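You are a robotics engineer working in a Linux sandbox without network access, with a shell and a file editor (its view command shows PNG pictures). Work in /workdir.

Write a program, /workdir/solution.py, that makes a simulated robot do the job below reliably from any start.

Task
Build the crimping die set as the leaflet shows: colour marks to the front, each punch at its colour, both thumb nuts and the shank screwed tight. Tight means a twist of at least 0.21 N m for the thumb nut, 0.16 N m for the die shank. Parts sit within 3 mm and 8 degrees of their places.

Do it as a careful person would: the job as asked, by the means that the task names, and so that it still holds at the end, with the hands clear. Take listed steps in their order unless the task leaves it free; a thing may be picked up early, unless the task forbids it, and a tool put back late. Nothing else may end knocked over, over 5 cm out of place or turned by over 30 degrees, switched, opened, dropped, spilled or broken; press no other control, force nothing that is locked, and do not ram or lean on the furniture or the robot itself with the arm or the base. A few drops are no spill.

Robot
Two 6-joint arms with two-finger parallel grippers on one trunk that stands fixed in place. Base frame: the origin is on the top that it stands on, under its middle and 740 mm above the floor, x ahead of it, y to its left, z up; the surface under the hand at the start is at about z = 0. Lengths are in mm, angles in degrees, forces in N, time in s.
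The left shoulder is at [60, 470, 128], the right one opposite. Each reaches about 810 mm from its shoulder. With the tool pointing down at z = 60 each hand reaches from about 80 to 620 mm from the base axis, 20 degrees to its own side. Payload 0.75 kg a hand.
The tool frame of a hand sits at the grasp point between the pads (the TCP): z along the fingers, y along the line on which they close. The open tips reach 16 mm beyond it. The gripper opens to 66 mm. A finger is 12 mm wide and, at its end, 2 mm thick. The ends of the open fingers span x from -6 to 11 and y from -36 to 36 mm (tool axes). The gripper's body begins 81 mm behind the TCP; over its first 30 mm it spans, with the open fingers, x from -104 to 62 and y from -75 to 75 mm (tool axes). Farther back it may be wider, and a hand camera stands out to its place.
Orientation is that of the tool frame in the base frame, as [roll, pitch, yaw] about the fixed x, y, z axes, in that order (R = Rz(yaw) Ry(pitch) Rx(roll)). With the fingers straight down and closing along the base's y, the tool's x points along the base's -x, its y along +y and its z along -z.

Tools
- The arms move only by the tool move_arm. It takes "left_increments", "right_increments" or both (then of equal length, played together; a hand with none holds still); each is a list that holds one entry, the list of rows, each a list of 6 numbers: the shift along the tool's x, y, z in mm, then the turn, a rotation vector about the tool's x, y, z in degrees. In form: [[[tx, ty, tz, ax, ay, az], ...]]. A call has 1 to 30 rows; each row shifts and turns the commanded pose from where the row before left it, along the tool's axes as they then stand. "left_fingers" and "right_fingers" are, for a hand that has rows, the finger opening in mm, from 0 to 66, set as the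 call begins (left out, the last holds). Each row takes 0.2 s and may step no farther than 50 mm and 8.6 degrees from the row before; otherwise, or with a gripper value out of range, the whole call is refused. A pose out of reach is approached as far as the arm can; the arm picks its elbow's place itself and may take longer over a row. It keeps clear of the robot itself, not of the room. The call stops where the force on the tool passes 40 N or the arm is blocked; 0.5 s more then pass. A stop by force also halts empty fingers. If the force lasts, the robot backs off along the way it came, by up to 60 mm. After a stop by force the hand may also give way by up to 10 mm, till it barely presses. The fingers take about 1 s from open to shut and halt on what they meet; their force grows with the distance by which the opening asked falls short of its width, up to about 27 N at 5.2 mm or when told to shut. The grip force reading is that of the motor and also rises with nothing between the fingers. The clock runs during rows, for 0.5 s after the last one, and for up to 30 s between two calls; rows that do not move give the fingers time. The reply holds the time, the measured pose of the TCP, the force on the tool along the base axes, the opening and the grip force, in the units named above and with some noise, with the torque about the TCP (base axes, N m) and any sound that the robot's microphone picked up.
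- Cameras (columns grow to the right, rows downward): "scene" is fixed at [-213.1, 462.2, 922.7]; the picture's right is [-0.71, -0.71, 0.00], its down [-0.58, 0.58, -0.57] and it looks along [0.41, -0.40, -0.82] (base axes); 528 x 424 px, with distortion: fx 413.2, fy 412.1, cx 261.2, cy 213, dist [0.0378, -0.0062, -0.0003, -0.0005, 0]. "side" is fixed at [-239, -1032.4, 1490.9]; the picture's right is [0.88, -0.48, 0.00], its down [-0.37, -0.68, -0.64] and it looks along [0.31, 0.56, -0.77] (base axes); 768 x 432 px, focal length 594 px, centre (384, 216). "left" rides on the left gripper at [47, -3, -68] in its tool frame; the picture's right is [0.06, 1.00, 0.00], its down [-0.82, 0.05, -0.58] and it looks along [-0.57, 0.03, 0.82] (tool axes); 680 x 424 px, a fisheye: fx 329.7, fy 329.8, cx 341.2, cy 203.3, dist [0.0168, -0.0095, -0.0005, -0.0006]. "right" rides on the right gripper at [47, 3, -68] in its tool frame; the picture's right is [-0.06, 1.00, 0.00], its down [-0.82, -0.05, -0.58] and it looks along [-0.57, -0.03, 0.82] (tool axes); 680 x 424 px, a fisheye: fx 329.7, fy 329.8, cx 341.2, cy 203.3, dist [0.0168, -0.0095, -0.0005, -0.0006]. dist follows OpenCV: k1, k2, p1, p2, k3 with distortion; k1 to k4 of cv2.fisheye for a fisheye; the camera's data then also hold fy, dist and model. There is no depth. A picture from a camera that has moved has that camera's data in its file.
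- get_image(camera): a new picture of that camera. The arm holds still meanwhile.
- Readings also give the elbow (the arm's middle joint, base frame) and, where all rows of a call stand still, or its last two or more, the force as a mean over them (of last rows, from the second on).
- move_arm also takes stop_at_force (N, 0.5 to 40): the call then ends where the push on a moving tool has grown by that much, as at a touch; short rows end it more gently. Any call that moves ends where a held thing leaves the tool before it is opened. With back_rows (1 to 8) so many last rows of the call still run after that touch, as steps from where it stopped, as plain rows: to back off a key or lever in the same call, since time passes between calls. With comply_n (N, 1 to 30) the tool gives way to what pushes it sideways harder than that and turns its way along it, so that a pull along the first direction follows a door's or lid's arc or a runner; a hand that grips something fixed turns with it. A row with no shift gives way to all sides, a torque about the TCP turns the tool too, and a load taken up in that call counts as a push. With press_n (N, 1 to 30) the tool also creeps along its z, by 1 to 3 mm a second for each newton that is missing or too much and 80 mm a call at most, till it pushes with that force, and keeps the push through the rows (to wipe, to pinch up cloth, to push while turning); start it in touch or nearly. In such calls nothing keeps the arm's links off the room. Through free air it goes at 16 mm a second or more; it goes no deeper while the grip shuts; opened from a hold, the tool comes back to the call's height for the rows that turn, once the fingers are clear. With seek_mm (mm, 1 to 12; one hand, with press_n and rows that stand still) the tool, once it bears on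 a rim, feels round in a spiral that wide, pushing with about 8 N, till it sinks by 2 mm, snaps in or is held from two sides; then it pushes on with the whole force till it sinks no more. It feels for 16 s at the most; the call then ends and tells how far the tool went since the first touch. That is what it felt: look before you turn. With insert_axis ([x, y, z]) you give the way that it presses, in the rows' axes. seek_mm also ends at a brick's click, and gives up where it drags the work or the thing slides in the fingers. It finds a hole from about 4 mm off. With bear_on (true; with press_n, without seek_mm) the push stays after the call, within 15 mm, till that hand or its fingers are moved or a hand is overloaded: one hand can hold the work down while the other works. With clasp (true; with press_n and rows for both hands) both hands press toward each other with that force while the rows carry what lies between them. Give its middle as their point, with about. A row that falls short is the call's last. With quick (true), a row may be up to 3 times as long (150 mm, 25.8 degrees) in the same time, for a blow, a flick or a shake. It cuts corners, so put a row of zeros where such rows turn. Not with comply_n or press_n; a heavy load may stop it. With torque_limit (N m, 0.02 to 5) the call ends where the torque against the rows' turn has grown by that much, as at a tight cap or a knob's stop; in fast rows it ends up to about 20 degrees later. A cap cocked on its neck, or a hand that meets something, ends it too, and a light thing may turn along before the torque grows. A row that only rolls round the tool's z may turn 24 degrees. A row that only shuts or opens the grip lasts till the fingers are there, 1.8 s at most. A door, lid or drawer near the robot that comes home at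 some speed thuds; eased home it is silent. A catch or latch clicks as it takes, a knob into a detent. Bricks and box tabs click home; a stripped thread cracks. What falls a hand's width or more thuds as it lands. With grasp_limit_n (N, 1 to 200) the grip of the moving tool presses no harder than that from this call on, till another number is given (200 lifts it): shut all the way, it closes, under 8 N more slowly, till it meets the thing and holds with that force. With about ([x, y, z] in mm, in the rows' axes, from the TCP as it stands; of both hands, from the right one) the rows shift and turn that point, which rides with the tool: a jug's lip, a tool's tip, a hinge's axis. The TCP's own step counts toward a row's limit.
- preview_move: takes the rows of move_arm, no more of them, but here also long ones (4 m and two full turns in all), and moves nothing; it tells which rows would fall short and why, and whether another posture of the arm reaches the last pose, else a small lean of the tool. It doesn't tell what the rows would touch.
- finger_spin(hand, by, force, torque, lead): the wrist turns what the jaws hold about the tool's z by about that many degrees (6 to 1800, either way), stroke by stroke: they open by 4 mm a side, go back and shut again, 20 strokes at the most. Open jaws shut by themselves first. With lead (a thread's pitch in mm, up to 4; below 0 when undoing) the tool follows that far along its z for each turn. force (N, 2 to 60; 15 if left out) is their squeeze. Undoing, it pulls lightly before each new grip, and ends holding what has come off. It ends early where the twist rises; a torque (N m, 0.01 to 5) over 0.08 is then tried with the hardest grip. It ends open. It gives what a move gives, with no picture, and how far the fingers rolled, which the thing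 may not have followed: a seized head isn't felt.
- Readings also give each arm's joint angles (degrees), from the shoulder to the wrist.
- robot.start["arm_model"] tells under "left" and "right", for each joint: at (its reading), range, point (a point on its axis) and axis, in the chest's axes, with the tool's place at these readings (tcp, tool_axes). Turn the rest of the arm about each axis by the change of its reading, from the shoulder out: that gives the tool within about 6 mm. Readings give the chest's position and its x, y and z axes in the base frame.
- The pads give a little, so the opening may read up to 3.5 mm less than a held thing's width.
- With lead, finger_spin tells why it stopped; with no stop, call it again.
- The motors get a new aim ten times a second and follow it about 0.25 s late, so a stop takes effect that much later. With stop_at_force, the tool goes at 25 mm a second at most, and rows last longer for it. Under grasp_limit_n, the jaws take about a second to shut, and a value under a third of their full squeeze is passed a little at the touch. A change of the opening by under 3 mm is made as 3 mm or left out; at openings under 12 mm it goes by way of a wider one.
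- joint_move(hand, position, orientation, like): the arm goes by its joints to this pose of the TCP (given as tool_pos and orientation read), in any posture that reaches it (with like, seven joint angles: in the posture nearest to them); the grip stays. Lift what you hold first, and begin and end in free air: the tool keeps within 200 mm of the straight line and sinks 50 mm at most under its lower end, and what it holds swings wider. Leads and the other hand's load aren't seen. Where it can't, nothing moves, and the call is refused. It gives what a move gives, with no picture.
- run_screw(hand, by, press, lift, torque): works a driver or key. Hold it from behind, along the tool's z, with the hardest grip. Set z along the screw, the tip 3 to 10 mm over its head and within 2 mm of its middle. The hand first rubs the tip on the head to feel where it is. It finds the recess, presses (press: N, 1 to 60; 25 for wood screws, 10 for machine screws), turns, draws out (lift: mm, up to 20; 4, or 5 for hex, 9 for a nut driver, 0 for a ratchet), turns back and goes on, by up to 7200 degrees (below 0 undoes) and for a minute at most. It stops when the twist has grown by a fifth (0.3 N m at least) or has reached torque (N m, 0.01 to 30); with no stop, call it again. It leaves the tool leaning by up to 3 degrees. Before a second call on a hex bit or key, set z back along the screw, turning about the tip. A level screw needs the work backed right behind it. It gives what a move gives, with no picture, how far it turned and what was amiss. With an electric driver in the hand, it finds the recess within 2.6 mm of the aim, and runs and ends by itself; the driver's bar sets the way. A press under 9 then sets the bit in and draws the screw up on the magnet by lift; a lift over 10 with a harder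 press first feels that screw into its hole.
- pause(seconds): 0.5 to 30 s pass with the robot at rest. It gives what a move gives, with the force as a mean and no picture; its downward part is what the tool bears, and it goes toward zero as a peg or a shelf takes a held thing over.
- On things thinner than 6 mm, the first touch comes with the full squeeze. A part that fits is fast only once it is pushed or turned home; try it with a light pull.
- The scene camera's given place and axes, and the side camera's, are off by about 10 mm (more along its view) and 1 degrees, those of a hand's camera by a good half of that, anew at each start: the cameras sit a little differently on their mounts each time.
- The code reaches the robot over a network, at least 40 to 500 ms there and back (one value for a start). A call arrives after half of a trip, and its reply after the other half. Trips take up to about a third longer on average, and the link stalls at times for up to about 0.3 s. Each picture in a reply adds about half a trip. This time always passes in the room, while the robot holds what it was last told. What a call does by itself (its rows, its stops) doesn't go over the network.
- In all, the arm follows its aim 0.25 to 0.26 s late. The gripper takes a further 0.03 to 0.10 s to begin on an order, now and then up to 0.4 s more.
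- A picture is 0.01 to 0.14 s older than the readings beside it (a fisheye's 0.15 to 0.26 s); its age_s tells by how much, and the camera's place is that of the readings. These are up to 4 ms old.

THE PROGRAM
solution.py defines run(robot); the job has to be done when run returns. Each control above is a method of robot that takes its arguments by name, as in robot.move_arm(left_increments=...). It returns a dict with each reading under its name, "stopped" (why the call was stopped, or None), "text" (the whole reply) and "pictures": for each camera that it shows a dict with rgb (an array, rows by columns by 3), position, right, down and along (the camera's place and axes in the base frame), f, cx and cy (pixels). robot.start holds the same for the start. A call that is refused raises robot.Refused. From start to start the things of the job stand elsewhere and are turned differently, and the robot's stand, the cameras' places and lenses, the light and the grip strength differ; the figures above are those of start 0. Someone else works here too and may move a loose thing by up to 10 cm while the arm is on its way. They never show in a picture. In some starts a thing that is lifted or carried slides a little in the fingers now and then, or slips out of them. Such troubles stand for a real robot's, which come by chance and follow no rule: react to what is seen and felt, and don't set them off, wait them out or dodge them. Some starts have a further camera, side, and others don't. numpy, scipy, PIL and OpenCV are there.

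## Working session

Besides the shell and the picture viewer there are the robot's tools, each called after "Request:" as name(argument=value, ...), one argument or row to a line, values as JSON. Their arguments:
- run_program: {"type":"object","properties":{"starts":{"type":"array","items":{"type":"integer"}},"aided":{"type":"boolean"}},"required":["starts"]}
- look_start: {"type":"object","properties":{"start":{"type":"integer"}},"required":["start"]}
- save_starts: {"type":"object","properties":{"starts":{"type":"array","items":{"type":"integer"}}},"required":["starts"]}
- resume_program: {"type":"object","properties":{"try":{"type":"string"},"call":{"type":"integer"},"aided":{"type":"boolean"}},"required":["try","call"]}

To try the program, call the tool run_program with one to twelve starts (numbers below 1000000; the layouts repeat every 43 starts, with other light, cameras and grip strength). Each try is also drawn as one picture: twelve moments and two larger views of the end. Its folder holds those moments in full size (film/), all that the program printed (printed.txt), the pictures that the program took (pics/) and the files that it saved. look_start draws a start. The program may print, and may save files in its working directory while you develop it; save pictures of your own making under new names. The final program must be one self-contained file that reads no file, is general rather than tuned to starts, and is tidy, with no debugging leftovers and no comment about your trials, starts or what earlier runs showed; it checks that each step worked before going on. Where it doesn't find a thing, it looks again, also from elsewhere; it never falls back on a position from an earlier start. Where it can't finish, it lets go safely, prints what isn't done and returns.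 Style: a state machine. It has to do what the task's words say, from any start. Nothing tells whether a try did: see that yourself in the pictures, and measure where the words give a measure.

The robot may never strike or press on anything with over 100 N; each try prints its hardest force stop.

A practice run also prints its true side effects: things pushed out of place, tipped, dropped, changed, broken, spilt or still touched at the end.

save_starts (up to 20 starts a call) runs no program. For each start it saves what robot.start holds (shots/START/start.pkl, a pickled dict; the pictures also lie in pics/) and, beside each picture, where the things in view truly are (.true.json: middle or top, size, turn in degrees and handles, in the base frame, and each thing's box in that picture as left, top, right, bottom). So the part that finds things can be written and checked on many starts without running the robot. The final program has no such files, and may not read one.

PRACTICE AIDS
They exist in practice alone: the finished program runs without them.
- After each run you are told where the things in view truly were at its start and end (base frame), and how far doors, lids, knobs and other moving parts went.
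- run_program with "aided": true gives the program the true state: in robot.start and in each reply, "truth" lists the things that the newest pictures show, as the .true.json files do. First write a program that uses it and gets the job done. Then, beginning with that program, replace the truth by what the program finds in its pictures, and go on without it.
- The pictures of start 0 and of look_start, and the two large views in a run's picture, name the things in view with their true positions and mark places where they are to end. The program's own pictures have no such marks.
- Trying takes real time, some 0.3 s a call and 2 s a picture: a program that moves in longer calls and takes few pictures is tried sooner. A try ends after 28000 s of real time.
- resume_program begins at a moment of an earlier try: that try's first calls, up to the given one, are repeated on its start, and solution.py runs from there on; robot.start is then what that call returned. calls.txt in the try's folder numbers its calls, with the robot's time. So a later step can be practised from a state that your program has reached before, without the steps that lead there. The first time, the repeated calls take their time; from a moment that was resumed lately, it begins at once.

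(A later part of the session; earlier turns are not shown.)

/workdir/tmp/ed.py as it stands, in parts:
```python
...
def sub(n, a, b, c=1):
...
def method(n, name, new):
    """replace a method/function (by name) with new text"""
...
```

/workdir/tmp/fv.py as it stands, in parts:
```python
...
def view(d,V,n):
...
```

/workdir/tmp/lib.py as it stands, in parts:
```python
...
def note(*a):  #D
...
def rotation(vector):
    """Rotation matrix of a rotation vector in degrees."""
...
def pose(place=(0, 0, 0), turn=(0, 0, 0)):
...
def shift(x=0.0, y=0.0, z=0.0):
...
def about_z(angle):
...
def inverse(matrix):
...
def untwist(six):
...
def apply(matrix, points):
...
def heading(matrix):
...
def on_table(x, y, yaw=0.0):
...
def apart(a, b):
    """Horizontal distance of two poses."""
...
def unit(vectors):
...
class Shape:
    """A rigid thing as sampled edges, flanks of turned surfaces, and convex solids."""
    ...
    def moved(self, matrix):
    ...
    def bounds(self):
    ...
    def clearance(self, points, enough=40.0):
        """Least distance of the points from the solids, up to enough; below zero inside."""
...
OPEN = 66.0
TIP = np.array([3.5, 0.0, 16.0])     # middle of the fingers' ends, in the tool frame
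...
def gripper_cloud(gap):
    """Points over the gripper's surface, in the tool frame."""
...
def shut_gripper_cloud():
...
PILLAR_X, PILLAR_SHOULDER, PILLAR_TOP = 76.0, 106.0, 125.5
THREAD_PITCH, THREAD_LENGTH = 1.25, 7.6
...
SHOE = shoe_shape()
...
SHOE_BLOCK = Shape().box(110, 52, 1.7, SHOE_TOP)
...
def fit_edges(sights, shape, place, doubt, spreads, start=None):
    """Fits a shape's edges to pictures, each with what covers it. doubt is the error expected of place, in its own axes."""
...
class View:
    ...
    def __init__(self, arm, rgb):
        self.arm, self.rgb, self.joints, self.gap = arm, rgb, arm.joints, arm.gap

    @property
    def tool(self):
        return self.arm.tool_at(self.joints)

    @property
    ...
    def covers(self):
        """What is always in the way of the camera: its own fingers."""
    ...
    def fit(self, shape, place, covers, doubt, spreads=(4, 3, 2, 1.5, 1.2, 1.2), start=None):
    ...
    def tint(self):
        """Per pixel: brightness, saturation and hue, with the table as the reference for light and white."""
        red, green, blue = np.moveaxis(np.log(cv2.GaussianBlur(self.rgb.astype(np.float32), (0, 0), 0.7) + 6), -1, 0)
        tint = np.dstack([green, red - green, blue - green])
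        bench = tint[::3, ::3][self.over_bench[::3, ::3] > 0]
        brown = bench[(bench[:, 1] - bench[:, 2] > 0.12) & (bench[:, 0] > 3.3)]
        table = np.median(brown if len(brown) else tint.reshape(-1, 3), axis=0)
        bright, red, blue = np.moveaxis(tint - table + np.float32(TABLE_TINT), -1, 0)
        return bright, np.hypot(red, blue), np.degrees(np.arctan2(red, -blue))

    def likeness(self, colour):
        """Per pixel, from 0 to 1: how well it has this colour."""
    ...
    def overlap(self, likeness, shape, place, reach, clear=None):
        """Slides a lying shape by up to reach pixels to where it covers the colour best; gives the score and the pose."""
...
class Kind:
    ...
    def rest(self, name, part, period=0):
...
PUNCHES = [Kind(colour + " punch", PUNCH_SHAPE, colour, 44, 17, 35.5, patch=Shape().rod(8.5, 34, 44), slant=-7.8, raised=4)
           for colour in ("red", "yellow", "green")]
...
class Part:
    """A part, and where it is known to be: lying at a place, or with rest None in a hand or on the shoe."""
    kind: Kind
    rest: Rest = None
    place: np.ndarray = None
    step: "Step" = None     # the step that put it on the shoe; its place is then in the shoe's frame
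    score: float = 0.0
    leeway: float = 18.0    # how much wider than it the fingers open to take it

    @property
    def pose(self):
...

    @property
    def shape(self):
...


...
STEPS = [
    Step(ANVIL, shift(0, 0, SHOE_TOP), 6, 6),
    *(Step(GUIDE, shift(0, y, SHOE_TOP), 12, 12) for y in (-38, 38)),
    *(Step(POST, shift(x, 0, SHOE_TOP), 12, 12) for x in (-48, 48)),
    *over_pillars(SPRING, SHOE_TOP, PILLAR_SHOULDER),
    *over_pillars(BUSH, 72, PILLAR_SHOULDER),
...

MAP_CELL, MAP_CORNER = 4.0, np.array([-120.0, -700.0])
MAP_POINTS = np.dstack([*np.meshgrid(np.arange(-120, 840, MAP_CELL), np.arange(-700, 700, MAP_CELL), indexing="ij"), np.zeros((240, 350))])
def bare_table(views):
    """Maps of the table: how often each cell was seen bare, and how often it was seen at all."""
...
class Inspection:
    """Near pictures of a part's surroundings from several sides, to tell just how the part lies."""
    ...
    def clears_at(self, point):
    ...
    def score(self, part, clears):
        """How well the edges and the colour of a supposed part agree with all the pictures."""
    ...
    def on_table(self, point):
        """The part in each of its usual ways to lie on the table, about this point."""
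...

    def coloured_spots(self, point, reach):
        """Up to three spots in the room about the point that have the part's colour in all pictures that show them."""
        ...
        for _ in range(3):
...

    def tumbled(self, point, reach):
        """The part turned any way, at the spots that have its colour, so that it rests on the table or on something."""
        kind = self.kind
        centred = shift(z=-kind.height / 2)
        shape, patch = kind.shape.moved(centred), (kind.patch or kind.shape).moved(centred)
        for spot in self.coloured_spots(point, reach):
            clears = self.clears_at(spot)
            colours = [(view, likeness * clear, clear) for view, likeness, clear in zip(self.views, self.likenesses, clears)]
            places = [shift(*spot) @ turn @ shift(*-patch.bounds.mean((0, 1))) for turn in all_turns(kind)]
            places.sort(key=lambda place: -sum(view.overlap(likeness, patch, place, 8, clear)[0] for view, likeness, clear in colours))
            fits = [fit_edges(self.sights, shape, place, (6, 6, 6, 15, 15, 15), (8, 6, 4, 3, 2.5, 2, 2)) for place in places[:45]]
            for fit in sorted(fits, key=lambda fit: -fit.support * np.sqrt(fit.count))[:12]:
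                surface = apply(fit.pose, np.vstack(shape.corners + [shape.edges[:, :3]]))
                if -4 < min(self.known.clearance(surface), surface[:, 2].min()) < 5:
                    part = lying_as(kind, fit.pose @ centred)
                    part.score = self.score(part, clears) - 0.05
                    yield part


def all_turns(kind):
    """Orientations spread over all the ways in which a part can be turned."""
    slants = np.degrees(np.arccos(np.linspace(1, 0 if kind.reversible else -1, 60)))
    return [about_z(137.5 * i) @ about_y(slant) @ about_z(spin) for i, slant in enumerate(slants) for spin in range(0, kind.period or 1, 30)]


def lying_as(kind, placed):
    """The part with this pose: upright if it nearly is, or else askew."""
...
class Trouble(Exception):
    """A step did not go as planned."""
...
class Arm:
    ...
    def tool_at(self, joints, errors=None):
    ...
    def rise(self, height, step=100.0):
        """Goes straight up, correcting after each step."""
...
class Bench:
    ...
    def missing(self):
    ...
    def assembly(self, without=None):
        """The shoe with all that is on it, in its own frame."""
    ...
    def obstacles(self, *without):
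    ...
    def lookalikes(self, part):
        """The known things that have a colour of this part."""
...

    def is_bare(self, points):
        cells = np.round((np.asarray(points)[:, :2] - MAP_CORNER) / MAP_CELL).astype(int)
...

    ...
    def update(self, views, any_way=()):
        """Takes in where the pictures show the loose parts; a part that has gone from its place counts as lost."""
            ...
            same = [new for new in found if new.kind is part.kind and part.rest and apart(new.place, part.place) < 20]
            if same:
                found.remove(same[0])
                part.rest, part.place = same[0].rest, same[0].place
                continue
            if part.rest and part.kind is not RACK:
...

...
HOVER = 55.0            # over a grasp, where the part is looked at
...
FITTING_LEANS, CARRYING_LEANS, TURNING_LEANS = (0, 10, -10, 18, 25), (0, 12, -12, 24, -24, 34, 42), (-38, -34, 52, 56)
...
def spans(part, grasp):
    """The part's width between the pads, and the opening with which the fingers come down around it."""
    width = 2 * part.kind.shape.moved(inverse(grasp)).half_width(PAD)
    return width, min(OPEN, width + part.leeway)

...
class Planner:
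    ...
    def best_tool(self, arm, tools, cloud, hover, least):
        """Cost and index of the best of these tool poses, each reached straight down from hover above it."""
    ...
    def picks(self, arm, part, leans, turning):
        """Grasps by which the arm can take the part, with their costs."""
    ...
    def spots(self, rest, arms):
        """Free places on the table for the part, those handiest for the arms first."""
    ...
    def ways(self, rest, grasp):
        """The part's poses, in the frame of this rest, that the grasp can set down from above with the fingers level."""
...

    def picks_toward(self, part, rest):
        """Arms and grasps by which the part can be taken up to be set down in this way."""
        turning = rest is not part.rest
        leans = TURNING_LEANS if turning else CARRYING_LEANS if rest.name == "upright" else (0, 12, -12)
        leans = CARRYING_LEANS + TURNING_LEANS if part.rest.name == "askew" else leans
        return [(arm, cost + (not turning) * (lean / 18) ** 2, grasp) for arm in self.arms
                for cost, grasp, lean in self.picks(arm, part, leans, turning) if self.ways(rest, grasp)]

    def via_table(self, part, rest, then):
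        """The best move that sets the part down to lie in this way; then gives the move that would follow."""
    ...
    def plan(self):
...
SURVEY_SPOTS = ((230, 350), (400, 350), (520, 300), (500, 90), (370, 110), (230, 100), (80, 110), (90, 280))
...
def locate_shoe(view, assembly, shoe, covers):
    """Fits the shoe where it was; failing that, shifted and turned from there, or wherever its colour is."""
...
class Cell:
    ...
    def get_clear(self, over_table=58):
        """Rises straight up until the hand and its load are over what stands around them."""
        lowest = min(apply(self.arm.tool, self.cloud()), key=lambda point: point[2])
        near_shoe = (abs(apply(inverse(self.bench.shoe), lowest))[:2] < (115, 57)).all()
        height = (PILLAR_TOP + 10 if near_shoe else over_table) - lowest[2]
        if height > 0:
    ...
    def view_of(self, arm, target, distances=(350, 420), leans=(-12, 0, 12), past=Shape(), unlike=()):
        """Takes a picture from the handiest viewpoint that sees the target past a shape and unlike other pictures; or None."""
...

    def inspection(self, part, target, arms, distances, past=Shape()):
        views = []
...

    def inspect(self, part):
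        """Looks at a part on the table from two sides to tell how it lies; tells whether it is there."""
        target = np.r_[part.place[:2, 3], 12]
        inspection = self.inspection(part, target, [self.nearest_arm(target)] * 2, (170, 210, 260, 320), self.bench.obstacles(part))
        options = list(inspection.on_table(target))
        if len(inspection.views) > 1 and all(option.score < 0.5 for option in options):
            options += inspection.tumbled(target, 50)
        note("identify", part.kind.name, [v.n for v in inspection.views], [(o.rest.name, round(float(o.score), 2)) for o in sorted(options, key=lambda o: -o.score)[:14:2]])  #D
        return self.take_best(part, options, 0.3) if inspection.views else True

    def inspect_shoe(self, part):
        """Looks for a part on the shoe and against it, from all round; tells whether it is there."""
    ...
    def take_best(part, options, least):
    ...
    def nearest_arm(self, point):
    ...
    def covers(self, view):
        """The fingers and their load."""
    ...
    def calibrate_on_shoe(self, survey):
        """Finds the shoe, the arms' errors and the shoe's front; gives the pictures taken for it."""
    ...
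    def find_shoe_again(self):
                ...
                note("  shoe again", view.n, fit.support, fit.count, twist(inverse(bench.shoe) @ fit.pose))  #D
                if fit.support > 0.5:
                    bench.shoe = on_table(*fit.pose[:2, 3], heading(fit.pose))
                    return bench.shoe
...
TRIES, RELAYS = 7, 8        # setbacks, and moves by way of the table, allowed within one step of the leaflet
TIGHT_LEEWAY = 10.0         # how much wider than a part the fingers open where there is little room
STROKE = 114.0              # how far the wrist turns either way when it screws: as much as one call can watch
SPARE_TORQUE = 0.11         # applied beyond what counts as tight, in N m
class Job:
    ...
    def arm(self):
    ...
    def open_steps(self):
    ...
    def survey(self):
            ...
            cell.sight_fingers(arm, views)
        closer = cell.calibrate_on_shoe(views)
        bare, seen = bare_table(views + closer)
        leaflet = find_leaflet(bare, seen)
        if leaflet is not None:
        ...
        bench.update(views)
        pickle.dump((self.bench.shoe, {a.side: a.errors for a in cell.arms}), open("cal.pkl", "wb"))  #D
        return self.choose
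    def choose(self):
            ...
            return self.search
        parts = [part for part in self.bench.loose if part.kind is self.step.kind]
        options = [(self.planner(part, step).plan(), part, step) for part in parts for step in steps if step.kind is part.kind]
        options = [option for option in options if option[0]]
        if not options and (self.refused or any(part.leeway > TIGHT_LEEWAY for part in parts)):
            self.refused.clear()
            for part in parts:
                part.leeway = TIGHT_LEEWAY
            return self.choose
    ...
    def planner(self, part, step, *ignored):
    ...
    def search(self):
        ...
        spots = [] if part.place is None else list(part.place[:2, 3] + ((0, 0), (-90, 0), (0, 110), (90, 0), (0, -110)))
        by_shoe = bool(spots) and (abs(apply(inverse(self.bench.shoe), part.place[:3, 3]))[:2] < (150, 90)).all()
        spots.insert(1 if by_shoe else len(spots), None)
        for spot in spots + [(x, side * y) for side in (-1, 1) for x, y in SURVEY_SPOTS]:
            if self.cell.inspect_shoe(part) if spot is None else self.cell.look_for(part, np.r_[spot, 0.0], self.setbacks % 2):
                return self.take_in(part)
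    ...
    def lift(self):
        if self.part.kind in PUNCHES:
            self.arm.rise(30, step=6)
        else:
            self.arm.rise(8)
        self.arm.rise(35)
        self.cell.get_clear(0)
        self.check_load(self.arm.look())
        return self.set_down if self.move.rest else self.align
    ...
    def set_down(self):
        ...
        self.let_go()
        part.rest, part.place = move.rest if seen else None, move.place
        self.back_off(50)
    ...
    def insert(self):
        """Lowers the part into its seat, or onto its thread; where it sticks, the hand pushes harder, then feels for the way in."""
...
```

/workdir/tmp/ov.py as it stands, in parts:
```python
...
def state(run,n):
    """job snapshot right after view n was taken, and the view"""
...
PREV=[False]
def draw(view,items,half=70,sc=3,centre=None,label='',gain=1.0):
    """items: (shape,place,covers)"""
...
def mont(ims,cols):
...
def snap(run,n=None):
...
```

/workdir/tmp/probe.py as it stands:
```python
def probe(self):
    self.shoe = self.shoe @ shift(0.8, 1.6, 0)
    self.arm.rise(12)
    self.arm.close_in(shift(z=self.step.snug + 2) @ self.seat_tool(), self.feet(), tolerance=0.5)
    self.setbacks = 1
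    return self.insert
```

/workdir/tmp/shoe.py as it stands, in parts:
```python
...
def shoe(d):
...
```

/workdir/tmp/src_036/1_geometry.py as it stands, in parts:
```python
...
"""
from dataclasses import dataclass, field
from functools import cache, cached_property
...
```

```bash
cd /workdir && cat > tmp/e.py <<'E'
from ed import *
sub(8,'if fit.support > 0.5:\n                    bench.shoe','if fit.support > 0.45:\n                    bench.shoe')
sub(4,'    leeway: float = 18.0    # how much wider than it the fingers open to take it','    cramped: bool = False   # whether it takes a narrow opening or an odd grasp to get at it')
sub(7,'min(OPEN, width + part.leeway)','min(OPEN, width + (10 if part.cramped else 18))')
sub(9,'TIGHT_LEEWAY = 10.0         # how much wider than a part the fingers open where there is little room\n','')
sub(9,'any(part.leeway > TIGHT_LEEWAY for part in parts)','not all(part.cramped for part in parts)')
sub(9,'part.leeway = TIGHT_LEEWAY','part.cramped = True')
sub(9,'part.rest, part.place = move.rest if seen else None, move.place','part.rest, part.place, part.cramped = move.rest if seen else None, move.place, False')
method(7,'picks','''    def picks(self, arm, part, leans, turning, ends=(0,)):
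        """Grasps by which the arm can take the part, at its middle or toward its ends, with their costs."""
        kind, placed = self.kind, shift(z=-part.place[2, 3] * (part.place[2, 3] < 4)) @ part.pose
        spinning = not kind.period and abs(placed[2, 2]) > 0.99
        across = placed[:3, 1] if kind.period or spinning else unit(np.cross(placed[:3, 2], (0, 0, 1)))
        across = across if abs(across[2]) < 0.7 else placed[:3, 2]
        middle = apply(placed, (0, 0, kind.height / 2))
        reach = np.vstack(part.shape.corners) - middle
        for lean, closing, end in product(leans, (across, -across)[:2 - spinning], (0,) if spinning else ends):
            back, tool = unit(np.cross((0, 0, 1), closing)), np.eye(4)
            tool[:3, :3] = np.column_stack([back, closing, np.cross(back, closing)]) @ rotation((0, -lean, 0))
            ahead = back * (end or np.sign(lean) * (turning and not spinning and abs(lean) > 30))
            along = ahead * np.clip((reach @ ahead).max() - (4 if kind in PUNCHES else 8), 0, 27)
            if part.rest.name == "upright":
                tool[:3, 3] = apply(placed, (0, 0, kind.pinch)) + along - tool[:3, :3] @ (TIP * (not self.step.torque, 1, 1) - (0, 0, abs(lean) / 14))
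                tool[2, 3] += max(0, placed[2, 3] + max(1.5, kind.pinch - 1.5) - apply(tool, shut_gripper_cloud())[:, 2].min())
            else:
                tool[:3, 3] = middle + along + (0, 0, max(0, reach[:, 2].max() - 14)) - tool[:3, :3] @ (TIP - (0, 0, 4))
            grasp = inverse(placed) @ tool
            turns = [about_z(angle) for angle in range(0, 360 if spinning else 1, 15)]
            cost, index = self.best_tool(arm, [placed @ turn @ grasp for turn in turns], gripper_cloud(spans(self.part, grasp)[1]), HOVER, 4)
            if index is not None:
                yield cost + 6 * abs(end), turns[index] @ grasp, lean
''')
method(7,'picks_toward','''    def picks_toward(self, part, rest):
        """Arms and grasps by which the part can be taken up to be set down in this way."""
        turning = rest is not part.rest
        leans = TURNING_LEANS if turning else CARRYING_LEANS if rest.name == "upright" else (0, 12, -12)
        if part.rest.name == "askew" or (part.cramped and not turning):
            leans = CARRYING_LEANS + TURNING_LEANS
        return [(arm, cost + (not turning) * (lean / 18) ** 2, grasp) for arm in self.arms
                for cost, grasp, lean in self.picks(arm, part, leans, turning, (0, 1, -1) if part.cramped else (0,)) if self.ways(rest, grasp)]
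''')
sub(3,'''        self.arm, self.rgb, self.joints, self.gap = arm, rgb, arm.joints, arm.gap

    @property
    def tool(self):
        return self.arm.tool_at(self.joints)''','''        self.arm, self.rgb, self.joints, self.gap = arm, rgb, arm.joints, arm.gap
        self.correction = np.eye(4)         # of the hand's place, by what the picture shows

    @property
    def tool(self):
        return self.correction @ self.arm.tool_at(self.joints)''')
E
cd tmp && python e.py && cd .. && python build.py lib && cat > tmp/t24.py <<'E'
import sys,time; sys.path.insert(0,'tmp')
from fv import *
np.set_printoptions(precision=1,suppress=True)
job=snap('036_start13',87+0) if 0 else snap('036_start13');p=job.bench.parts[0];p.cramped=True
t=time.time();m=job.planner(p,STEPS[0]).plan();print(time.time()-t, m and (m.arm.side,m.cost,m.grasp[:3,3],m.grasp[:3,2],m.target[:3,3]))
E
python tmp/t24.py; grep -h '^on shoe\|^identify' runs/035_start*/notes.txt | cut -c1-110; ls runs/035_start3/s*.pkl | tr '\n' ' ' | sed 's#runs/035_start3/##g'
```

```text
1.2954885959625244 ('right', np.float64(19.758392005506487), array([-36. ,   0. ,  25.6]), array([ 0.4,  0. , -0.9]), array([128., -66.,   0.]))
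on shoe anvil [40, 41, 42, 43, 44] [('upright', 0.49, array([ 4.3, -0.5, 37.2]), array([-0., -0.,  1.])), ('up
identify strip guide [56, 57] [('on its side', 0.6), ('on its side', 0.59), ('upright', 0.39), ('upside down',
on shoe strip guide [62, 63, 64, 65, 66] [('askew', 0.23, array([-5.6, 61.2, 19.9]), array([-0.5,  0.6, -0.6])
identify strip guide [72, 73] [('on its side', 0.7), ('on its side', 0.69), ('on its side', 0.45), ('upright',
on shoe strip guide [75, 76, 77, 78, 79] [('askew', 0.31, array([-7. , 60.9,  8.8]), array([-0.6,  0.8, -0.2])
on shoe strip guide [101, 102, 103, 104, 105] [('askew', 0.24, array([ 7.1, 60.4, 13.7]), array([ 0.2, -0.1, -
identify strip guide [] []
on shoe strip guide [120, 121, 122, 123, 124] [('askew', 0.28, array([ 7.1, 61.9, 15. ]), array([-0.6,  0.8, -
on shoe strip guide [146, 147, 148, 149, 150] [('askew', 0.53, array([ 2.5, 60.8,  8.5]), array([-0.6,  0.8, -
on shoe anvil [36, 37, 38, 39, 40] [('askew', 0.42, array([-22.5,  27.2,  41.1]), array([-0.5,  0.8, -0.3])), 
on shoe anvil [40, 41, 42, 43, 44] [('askew', 0.42, array([-15.9,  22.6,  36. ]), array([-0.1,  0.7, -0.6])), 
on shoe anvil [36, 37, 38, 39, 40] [('askew', 0.33, array([-9.1, 18.1, 42.3]), array([ 0., -0., -1.])), ('aske
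on shoe anvil [62, 63, 64, 65, 66] [('askew', 0.36, array([ 8., 23., 44.]), array([-0.1, -0. , -1. ])), ('upri
on shoe anvil [36, 37, 38, 39, 40] [('askew', 0.31, array([-5.2, -5.4, 36.9]), array([-0.3, -0.1,  0.9])), ('a
on shoe anvil [62, 63, 64, 65, 66] [('askew', 0.36, array([-1.3, -1.5, 38.6]), array([0.9, 0.5, 0.1])), ('aske
s0.pkl s103.pkl s70.pkl s77.pkl s82.pkl s85.pkl s89.pkl s90.pkl 
```

```bash
cd /workdir && cat > tmp/e.py <<'E'
from ed import *
method('4b','tumbled','''    def tumbled(self, point, reach):
        """The part turned any way, at the spots that have its colour, so that it rests on the table or on something."""
        def merit(fit):
            return fit.support * fit.count / (fit.count + 40)

        kind = self.kind
        centred = shift(z=-kind.height / 2)
        shape, patch = kind.shape.moved(centred), (kind.patch or kind.shape).moved(centred)
        for spot in self.coloured_spots(point, reach):
            clears = self.clears_at(spot)
            colours = [(view, likeness * clear, clear) for view, likeness, clear in zip(self.views, self.likenesses, clears)]
            places = [shift(*spot) @ turn @ shift(*-patch.bounds.mean((0, 1))) for turn in all_turns(kind)]
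            places.sort(key=lambda place: -sum(view.overlap(likeness, patch, place, 8, clear)[0] for view, likeness, clear in colours))
            fits = [fit_edges(self.sights, shape, place, (6, 6, 6, 15, 15, 15), (9, 7, 5, 4, 3, 2)) for place in places[:90]]
            for spread in (3.0, 2.0):
                fits = sorted(fits, key=merit)[-8:]
                fits += [fit_edges(self.sights, shape, fit.pose @ untwist(jolt), (4, 4, 4, 8, 8, 8), (5, 4, 3, 2, 1.5, 1.5))
                         for fit in fits for jolt in spread * CHANCE.normal(size=(6, 6)) * (1, 1, 1, 2.5, 2.5, 2.5)]
            for fit in sorted(fits, key=merit)[-8:]:
                surface = apply(fit.pose, np.vstack(shape.corners + [shape.edges[:, :3]]))
                if -4 < min(self.known.clearance(surface), surface[:, 2].min()) < 5:
                    part = lying_as(kind, fit.pose @ centred)
                    part.score = self.score(part, clears) - 0.05
                    part.merit = merit(fit)  #D
                    yield part
''')
sub('4b','MAP_CELL, MAP_CORNER =','CHANCE = np.random.default_rng(0)\nMAP_CELL, MAP_CORNER =')
E
cd tmp && python e.py && cd .. && python build.py lib && cat > tmp/t25.py <<'E'
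import sys,time; sys.path.insert(0,'tmp')
from fv import *
import ov
from multiprocessing import Pool
np.set_printoptions(precision=1,suppress=True)
R=lambda a,b:list(range(a,b+1))
CASES=[('035_start1',R(40,44),'anvil'),('035_start1',R(62,66),'strip guide'),('035_start1',R(101,105),'strip guide'),('035_start3',R(36,40),'anvil'),('035_start4',R(40,44),'anvil'),
('035_start6',R(36,40),'anvil'),('035_start6',R(62,66),'anvil'),('035_start8',R(36,40),'anvil'),('035_start8',R(62,66),'anvil'),('036_start12',R(43,45),'anvil'),('036_start12',R(198,202),'thumb nut')]
def go(i):
    cv2.setNumThreads(1)
    run,ns,kn=CASES[i];ov.PREV[0]=True
    job,_=state(run,ns[0]);d,V,F=fits(run);b=job.bench;vs=[view(d,V,n) for n in ns]
    part=(b.missing or [job.part])[0]
    if part.step: part.step=None
    t=time.time();sup=[]
    for k,v in enumerate(vs):
        f=locate_shoe(v,b.assembly(),b.shoe,v.covers());sup.append(f.support)
        if k==1 and i==10: b.shoe=on_table(*f.pose[:2,3],heading(f.pose))
        v.f=f
    for v in vs:
        if v.f.support>0.35: v.correction=b.shoe@inverse(v.f.pose)
    ins=Inspection(part.kind,vs,b.obstacles(part),b.lookalikes(part))
    o=sorted(ins.tumbled(b.shoe[:3,3]+(0,0,45),150),key=lambda o:-o.score)
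    s=f'{i} {run[4:]} {kn} {time.time()-t:.0f}s sup {np.array(sup)} '+' ; '.join(f'{p.rest.name[:3]} {p.score:.2f} m{p.merit:.2f} {apply(inverse(b.shoe)@p.pose,(0,0,p.kind.height/2))} z{(inverse(b.shoe)@p.pose)[:3,2]}' for p in o[:1]+o[-1:])
    ims=[draw(v,[(part.kind.shape,o[0].pose,v.covers()+ins.known)] if o else [(SHOE,b.shoe,v.covers())],55,1.8,label=str(i)) for v in vs[:3]]
    return s,ims
if __name__=='__main__':
    idx=eval(sys.argv[1]) if len(sys.argv)>1 else range(len(CASES))
    res=Pool(2).map(go,idx,1)
    for s,_ in res: print(s)
    mont([im for _,ims in res for im in ims],6)
E
OMP_NUM_THREADS=1 OPENBLAS_NUM_THREADS=1 python tmp/t25.py
```

```text
multiprocessing.pool.RemoteTraceback: 
"""
Traceback (most recent call last):
  File "/workdir/tmp/t25.py", line 12, in go
    job,_=state(run,ns[0]);d,V,F=fits(run);b=job.bench;vs=[view(d,V,n) for n in ns]
          ~~~~~^^^^^^^^^^^
  File "/workdir/tmp/ov.py", line 12, in state
    job,name=lib.restore(R(),f'{d}/s{s}.pkl')
             ~~~~~~~~~~~^^^^^^^^^^^^^^^^^^^^^
  File "/workdir/tmp/lib.py", line 2475, in restore
    job, name, CALLS[0] = U(open(path, "rb")).load()  #D
                          ~~~~~~~~~~~~~~~~~~~~~~~~^^
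EOFError: Ran out of input
"""

The above exception was the direct cause of the following exception:

Traceback (most recent call last):
  File "/workdir/tmp/t25.py", line 29, in <module>
    res=Pool(2).map(go,idx,1)
EOFError: Ran out of input
```

```bash
cd /workdir && find runs -name 's[0-9]*.pkl' -size -1k -delete; for f in runs/035*/s[0-9]*.pkl; do python -c "
import pickletools,sys
try:
    for _ in pickletools.genops(open('$f','rb')): pass
except Exception: print('$f')" ; done | xargs -r rm; OMP_NUM_THREADS=1 OPENBLAS_NUM_THREADS=1 timeout 570 python tmp/t25.py 2>&1 | tail -12 | cut -c1-230
```

```text
0 start1 anvil 102s sup [0.7 0.7 0.8 0.7 0.8] upr 0.48 m0.68 [ 4.2 -0.4 37.2] z[-0.  0.  1.] ; upr 0.22 m0.39 [28.1 -0.8 39.3] z[-0.  0.  1.]
1 start1 strip guide 89s sup [0.8 0.7 0.7 0.8 0.8] ask 0.36 m0.45 [ 2.6 61.  12.4] z[-0.   0.9 -0.4] ; upr 0.24 m0.49 [ 2.9 60.  10.3] z[0. 0. 1.]
2 start1 strip guide 95s sup [0.7 0.8 0.8 0.8 0.8] ask 0.57 m0.58 [ 2.7 61.3  7.3] z[ 0.   1.  -0.2] ; ask 0.18 m0.31 [11.3 64.2 30.5] z[ 1.  -0.1 -0.3]
3 start3 anvil 105s sup [0.8 0.7 0.8 0.7 0.8] ask 0.58 m0.69 [-28.9  29.1  38.9] z[-0.4 -0.9 -0.3] ; ask 0.18 m0.24 [-14.3  16.3  57.4] z[-0.7 -0.   0.7]
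4 start4 anvil 96s sup [0.7 0.8 0.7 0.7 0.7] ask 0.46 m0.55 [-15.9  22.2  35.1] z[-0.  -0.8 -0.7] ; ask 0.17 m0.27 [-44.7  25.7  35.5] z[-0.1 -0.7  0.7]
5 start6 anvil 93s sup [0.7 0.7 0.8 0.8 0.7] ask 0.60 m0.63 [-1.8 24.3 33.2] z[-0. -0. -1.] ; ask 0.20 m0.27 [14.8 21.2 36. ] z[ 0.2 -0.  -1. ]
6 start6 anvil 94s sup [0.7 0.8 0.8 0.8 0.7] ask 0.61 m0.45 [ 2.3 24.2 33.3] z[-0. -0. -1.] ; ask 0.13 m0.20 [-2.6 11.  50.4] z[ 0.4 -0.   0.9]
7 start8 anvil 93s sup [0.7 0.7 0.7 0.7 0.8] ask 0.56 m0.64 [-1.2 -5.2 38.4] z[ 0.1 -0.9  0.3] ; ask 0.17 m0.24 [-30.   -8.4  40.6] z[-0.2  0.9 -0.4]
8 start8 anvil 96s sup [0.7 0.7 0.7 0.7 0.7] ask 0.58 m0.70 [-1.2 -5.5 38.1] z[ 0.1 -0.9  0.3] ; ask 0.28 m0.40 [-25.1  -8.2  40.1] z[ 0.1 -0.9  0.3]
9 start12 anvil 67s sup [0.6 0.5 0.7] ask 0.66 m0.64 [ 0.4 -5.3 37.1] z[ 0.  -0.7  0.8] ; ask 0.26 m0.30 [24.5 -5.4 36. ] z[ 0.  -0.7  0.7]
10 start12 thumb nut 62s sup [0.4 0.6 0.7 0.7 0.7] ask 0.17 m0.33 [ 76.5  -0.6 122.3] z[ 0.1  0.  -1. ] ; ask 0.14 m0.33 [ 78.   -0.2 121.6] z[ 0.   0.1 -1. ]
```

View /workdir/tmp/a.png

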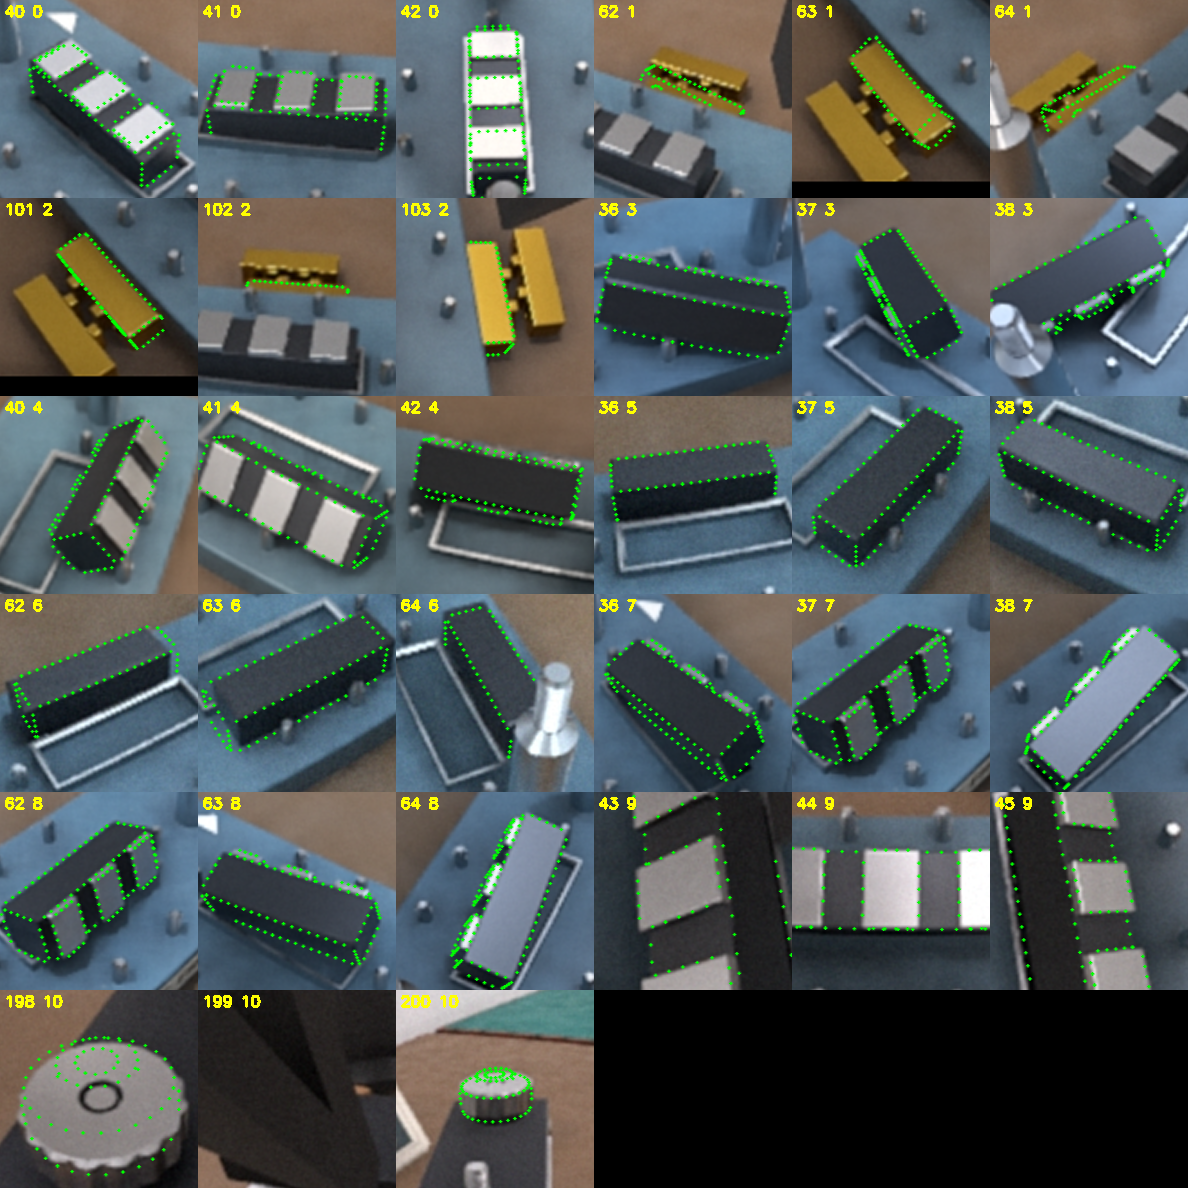

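```bash
cd /workdir && cat > tmp/e.py <<'E'
from ed import *
sub('4b','''                    part.merit = merit(fit)  #D
''','')
sub('4b','''    def coloured_spots(''','''    def seated(self, seats):
        """The part in about one of these poses."""
        for seat in seats:
            fit = fit_edges(self.sights, self.kind.shape, seat, (1.5, 1.5, 2, 2, 2, 3), (4, 3, 2, 1.5, 1.2, 1.2))
            part = lying_as(self.kind, fit.pose)
            part.score = fit.support * fit.count / (fit.count + 20)
            yield part

    def coloured_spots(''')
method(8,'inspection','''    def views_around(self, target, arms, distances, past=Shape()):
        """Pictures of the target from different sides, one by each of these arms, past a shape if that can be."""
        views, leans = [], (22, 10, 34, -5)
        for arm in arms:
            view = self.view_of(arm, target, distances, leans, past, views) or self.view_of(arm, target, distances, leans, unlike=views)
            views += [view] * bool(view)
        if not views:
            raise Trouble("no camera gets a view of the place")
        return views
''')
method(8,'inspect','''    def inspect(self, part):
        """Looks at a part on the table from two sides to tell how it lies; tells whether it is there."""
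        target, known = np.r_[part.place[:2, 3], 12], self.bench.obstacles(part)
        views = self.views_around(target, [self.nearest_arm(target)] * 2, (170, 210, 260, 320, 400), known)
        inspection = Inspection(part.kind, views, known, self.bench.lookalikes(part))
        options = list(inspection.on_table(target))
        if len(views) > 1 and all(option.score < 0.5 for option in options):
            options += inspection.tumbled(target, 50)
        note("identify", part.kind.name, [v.n for v in inspection.views], [(o.rest.name, round(float(o.score), 2)) for o in sorted(options, key=lambda o: -o.score)[:14:2]])  #D
        return self.take_best(part, options, 0.33)
''')
method(8,'inspect_shoe','''    def inspect_shoe(self, part, seats):
        """Looks from all round for a part in one of these seats, on the shoe or against it; tells whether it is there."""
        bench = self.bench
        target = bench.shoe[:3, 3] + (0, 0, 45)
        arms = sorted(self.arms, key=lambda arm: arm is not self.arm)
        views = self.views_around(target, [arm for arm in arms for _ in range(3 if arm is self.nearest_arm(target) else 2)], (240, 290, 340))
        for view in views:
            fit = locate_shoe(view, bench.assembly(), bench.shoe, view.covers())
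            if fit.support > 0.35:
                view.correction = bench.shoe @ inverse(fit.pose)
        inspection = Inspection(part.kind, views, bench.obstacles(part), bench.lookalikes(part))
        options = list(inspection.seated(bench.shoe @ seat for seat in seats))
        if all(option.score < 0.58 for option in options):
            options += inspection.tumbled(target, 150)
        note("on shoe", part.kind.name, [v.n for v in inspection.views], [(o.rest.name, round(float(o.score), 2), apply(inverse(self.bench.shoe) @ o.pose, (0, 0, o.kind.height / 2)), o.pose[:3, 2]) for o in sorted(options, key=lambda o: -o.score)[:3]])  #D
        return self.take_best(part, options, 0.42 - 0.02 * self.searches)
''')
sub(8,'0.42 - 0.02 * self.searches','0.4')
sub(9,'''        for spot in spots + [(x, side * y) for side in (-1, 1) for x, y in SURVEY_SPOTS]:
            if self.cell.inspect_shoe(part) if''','''        seats = [shift(z=z) @ step.seat for step in self.open_steps() if step.kind is part.kind is self.step.kind
                 for z in np.linspace(0, THREAD_LENGTH, 3 if step.torque else 1)]
        for spot in spots + [(x, side * y) for side in (-1, 1) for x, y in SURVEY_SPOTS]:
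            if self.cell.inspect_shoe(part, seats) if''')
sub(9,'''        parts = [part for part in self.bench.loose if part.kind is self.step.kind]
''','''        parts = [part for part in self.bench.loose if part.kind is self.step.kind]
        parts = [part for part in parts if self.bench.by_shoe(part.pose[:3, 3], 8)] or parts
''')
sub(9,'''        by_shoe = bool(spots) and (abs(apply(inverse(self.bench.shoe), part.place[:3, 3]))[:2] < (150, 90)).all()
        spots.insert(1 if by_shoe else len(spots), None)''','''        spots.insert(1 if spots and self.bench.by_shoe(part.place[:3, 3], 40) else len(spots), None)''')
sub(8,'''        near_shoe = (abs(apply(inverse(self.bench.shoe), lowest))[:2] < (115, 57)).all()
        height = (PILLAR_TOP + 10 if near_shoe else over_table) - lowest[2]''','''        height = (PILLAR_TOP + 10 if self.bench.by_shoe(lowest, 5) else over_table) - lowest[2]''')
sub(6,'''    def is_bare(''','''    def by_shoe(self, point, margin):
        """Whether the point is over the shoe, or within the margin around it."""
        return (abs(apply(inverse(self.shoe), point)[:2]) < SHOE_BLOCK.bounds[0, 1, :2] + margin).all()

    def is_bare(''')
sub(6,'''            if same:
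                found.remove(same[0])
                part.rest, part.place = same[0].rest, same[0].place
                continue''','''            if new := min(same, key=lambda new: apart(new.place, part.place), default=None):
                found.remove(new)
                part.rest, part.place = new.rest, new.place
                continue''')
sub(9,'''        if self.part.kind in PUNCHES:
            self.arm.rise(30, step=6)
        else:
            self.arm.rise(8)
        self.arm.rise(35)
''','''        if self.part.kind in PUNCHES:
            self.arm.rise(30, step=6)
        else:
            self.arm.rise(8)
        self.cell.get_clear(0)
        self.arm.rise(35)
''')
sub(9,'''        self.arm.rise(35)
        self.cell.get_clear(0)
''','''        self.arm.rise(35)
''')
sub(9,'''        pickle.dump((self.bench.shoe,''','''        note("memory", __import__("resource").getrusage(0).ru_maxrss // 1024)  #D
        pickle.dump((self.bench.shoe,''')
E
cd tmp && python e.py && cd .. && python build.py lib && cat > tmp/t26.py <<'E'
import sys,time,resource; sys.path.insert(0,'tmp')
from fv import *
import ov
rss=lambda:resource.getrusage(0).ru_maxrss//1024
print(rss())
d,V,F=fits('036_start12');job=snap('036_start12',70);b=job.bench
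vs=[view(d,V,n) for n in range(32)];print(rss())
v=vs[0];print([ (x.dtype,x.shape) for x in (v.lab,*v.tint,v.open_pixels,v.over_bench,v.likeness('steel'))])
for v in vs: v.lab
print(rss());bare_table(vs);print(rss())
t=time.time();b.update(vs[:16]);print(rss(),time.time()-t)
job=snap('036_start12',1201);b=job.bench;vs=[view(d,V,n) for n in range(198,203)];part=b.missing[0]
f=locate_shoe(vs[3],b.assembly(),b.shoe,vs[3].covers());b.shoe=on_table(*f.pose[:2,3],heading(f.pose))
for v in vs: v.correction=b.shoe@inverse(locate_shoe(v,b.assembly(),b.shoe,v.covers()).pose)
ins=Inspection(part.kind,vs,b.obstacles(part),b.lookalikes(part))
for p in ins.seated([b.shoe@shift(76,0,109+z) for z in (0,3.8,7.6)]+[b.shoe@shift(0,0,109)]): print(p.rest.name,p.score,(inverse(b.shoe)@p.pose)[:3,3])
E
python tmp/t26.py
```

```text
101
133
[(dtype('float32'), (424, 680, 3)), (dtype('float32'), (424, 680)), (dtype('float32'), (424, 680)), (dtype('float32'), (424, 680)), (dtype('float32'), (424, 680)), (dtype('float32'), (424, 680)), (dtype('float32'), (424, 680))]
260
571
625 30.302253484725952
upright 0.49321266968325794 [ 76.1  -0.2 109.8]
upright 0.5446808510638298 [ 75.8   0.1 110.4]
upright 0.16736401673640167 [ 75.9   0.3 116.5]
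upright 0.09090909090909091 [ -0.8   0.4 109.4]
```

```bash
cd /workdir && head -22 src/1_geometry.py && cat > tmp/e.py <<'E'
from ed import *
sub('4b','''    for view in views:
        pixels = view.pixels(MAP_POINTS)''','''    for view in map(copy, views):
        pixels = view.pixels(MAP_POINTS)''')
sub(3,'return bright, np.hypot(red, blue)','return bright.copy(), np.hypot(red, blue)')
sub(1,'from dataclasses','from copy import copy\nfrom dataclasses')
sub(9,'''        closer = cell.calibrate_on_shoe(views)
        bare, seen = bare_table(views + closer)
''','''        bare, seen = bare_table(views + cell.calibrate_on_shoe(views))
''')
sub(8,'if all(option.score < 0.58 for option in options):','if all(option.score < 0.5 for option in options):')
E
cd tmp && python e.py && cd .. && python build.py && rm -rf runs/036_start{1,3,4,6,7,8,10,11} runs/037* && rm -rf tmp/src_036 && cp -r src tmp/src_040
```

```text
"""Builds the crimping die set with two arms, guided by the hand cameras.

Lengths are in mm and angles in degrees unless a name says otherwise. Poses are 4 x 4 matrices.
The world frame is the base frame with z = 0 on the table. The shoe's frame has x along the
shoe and its front toward -y; a part's frame has z along its holes and z = 0 at its foot.
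"""
from dataclasses import dataclass, field
from functools import cache, cached_property
from itertools import product

import cv2
import numpy as np
from scipy.ndimage import gaussian_filter
from scipy.optimize import least_squares
from scipy.spatial import ConvexHull
from scipy.spatial.transform import Rotation
import os, pickle, time  #D
np.set_printoptions(precision=1, suppress=True, linewidth=200)  #D
NOTES = []  #D
def note(*a):  #D
    NOTES.append(' '.join(f'{x:.2f}' if isinstance(x, float) else str(x) for x in a))  #D
    if os.path.basename(os.getcwd()) != 'workdir': open('notes.txt', 'a').write(NOTES[-1] + '\n')  #DTraceback (most recent call last):
  File "/workdir/tmp/e.py", line 5, in <module>
    sub(3,'return bright, np.hypot(red, blue)','return bright.copy(), np.hypot(red, blue)')
    ~~~^^^^^^^^^^^^^^^^^^^^^^^^^^^^^^^^^^^^^^^^^^^^^^^^^^^^^^^^^^^^^^^^^^^^^^^^^^^^^^^^^^^^
  File "/workdir/tmp/ed.py", line 4, in sub
    s=open(path).read(); assert a in s, (path,a); open(path,'w').write(s.replace(a,b,c))
                                ^^^^^^
AssertionError: ('/workdir/src/3_vision.py', 'return bright, np.hypot(red, blue)')
```

```bash
cd /workdir && grep -n 'hypot(red' src/*.py | cut -c1-80; sed -i "2,4d; s/sub(3,'return bright/sub('3b','return bright/" tmp/e.py && head -3 tmp/e.py && cd tmp && python e.py && cd .. && python build.py && rm -rf runs/036_start{1,3,4,6,7,8,10,11} runs/037* && rm -rf tmp/src_036 && cp -r src tmp/src_040
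```

```text
src/3b_colour.py:25:        return bright, np.hypot(red, blue), np.degrees(np.ar
from ed import *
sub('3b','return bright, np.hypot(red, blue)','return bright.copy(), np.hypot(red, blue)')
sub(1,'from dataclasses','from copy import copy\nfrom dataclasses')
```

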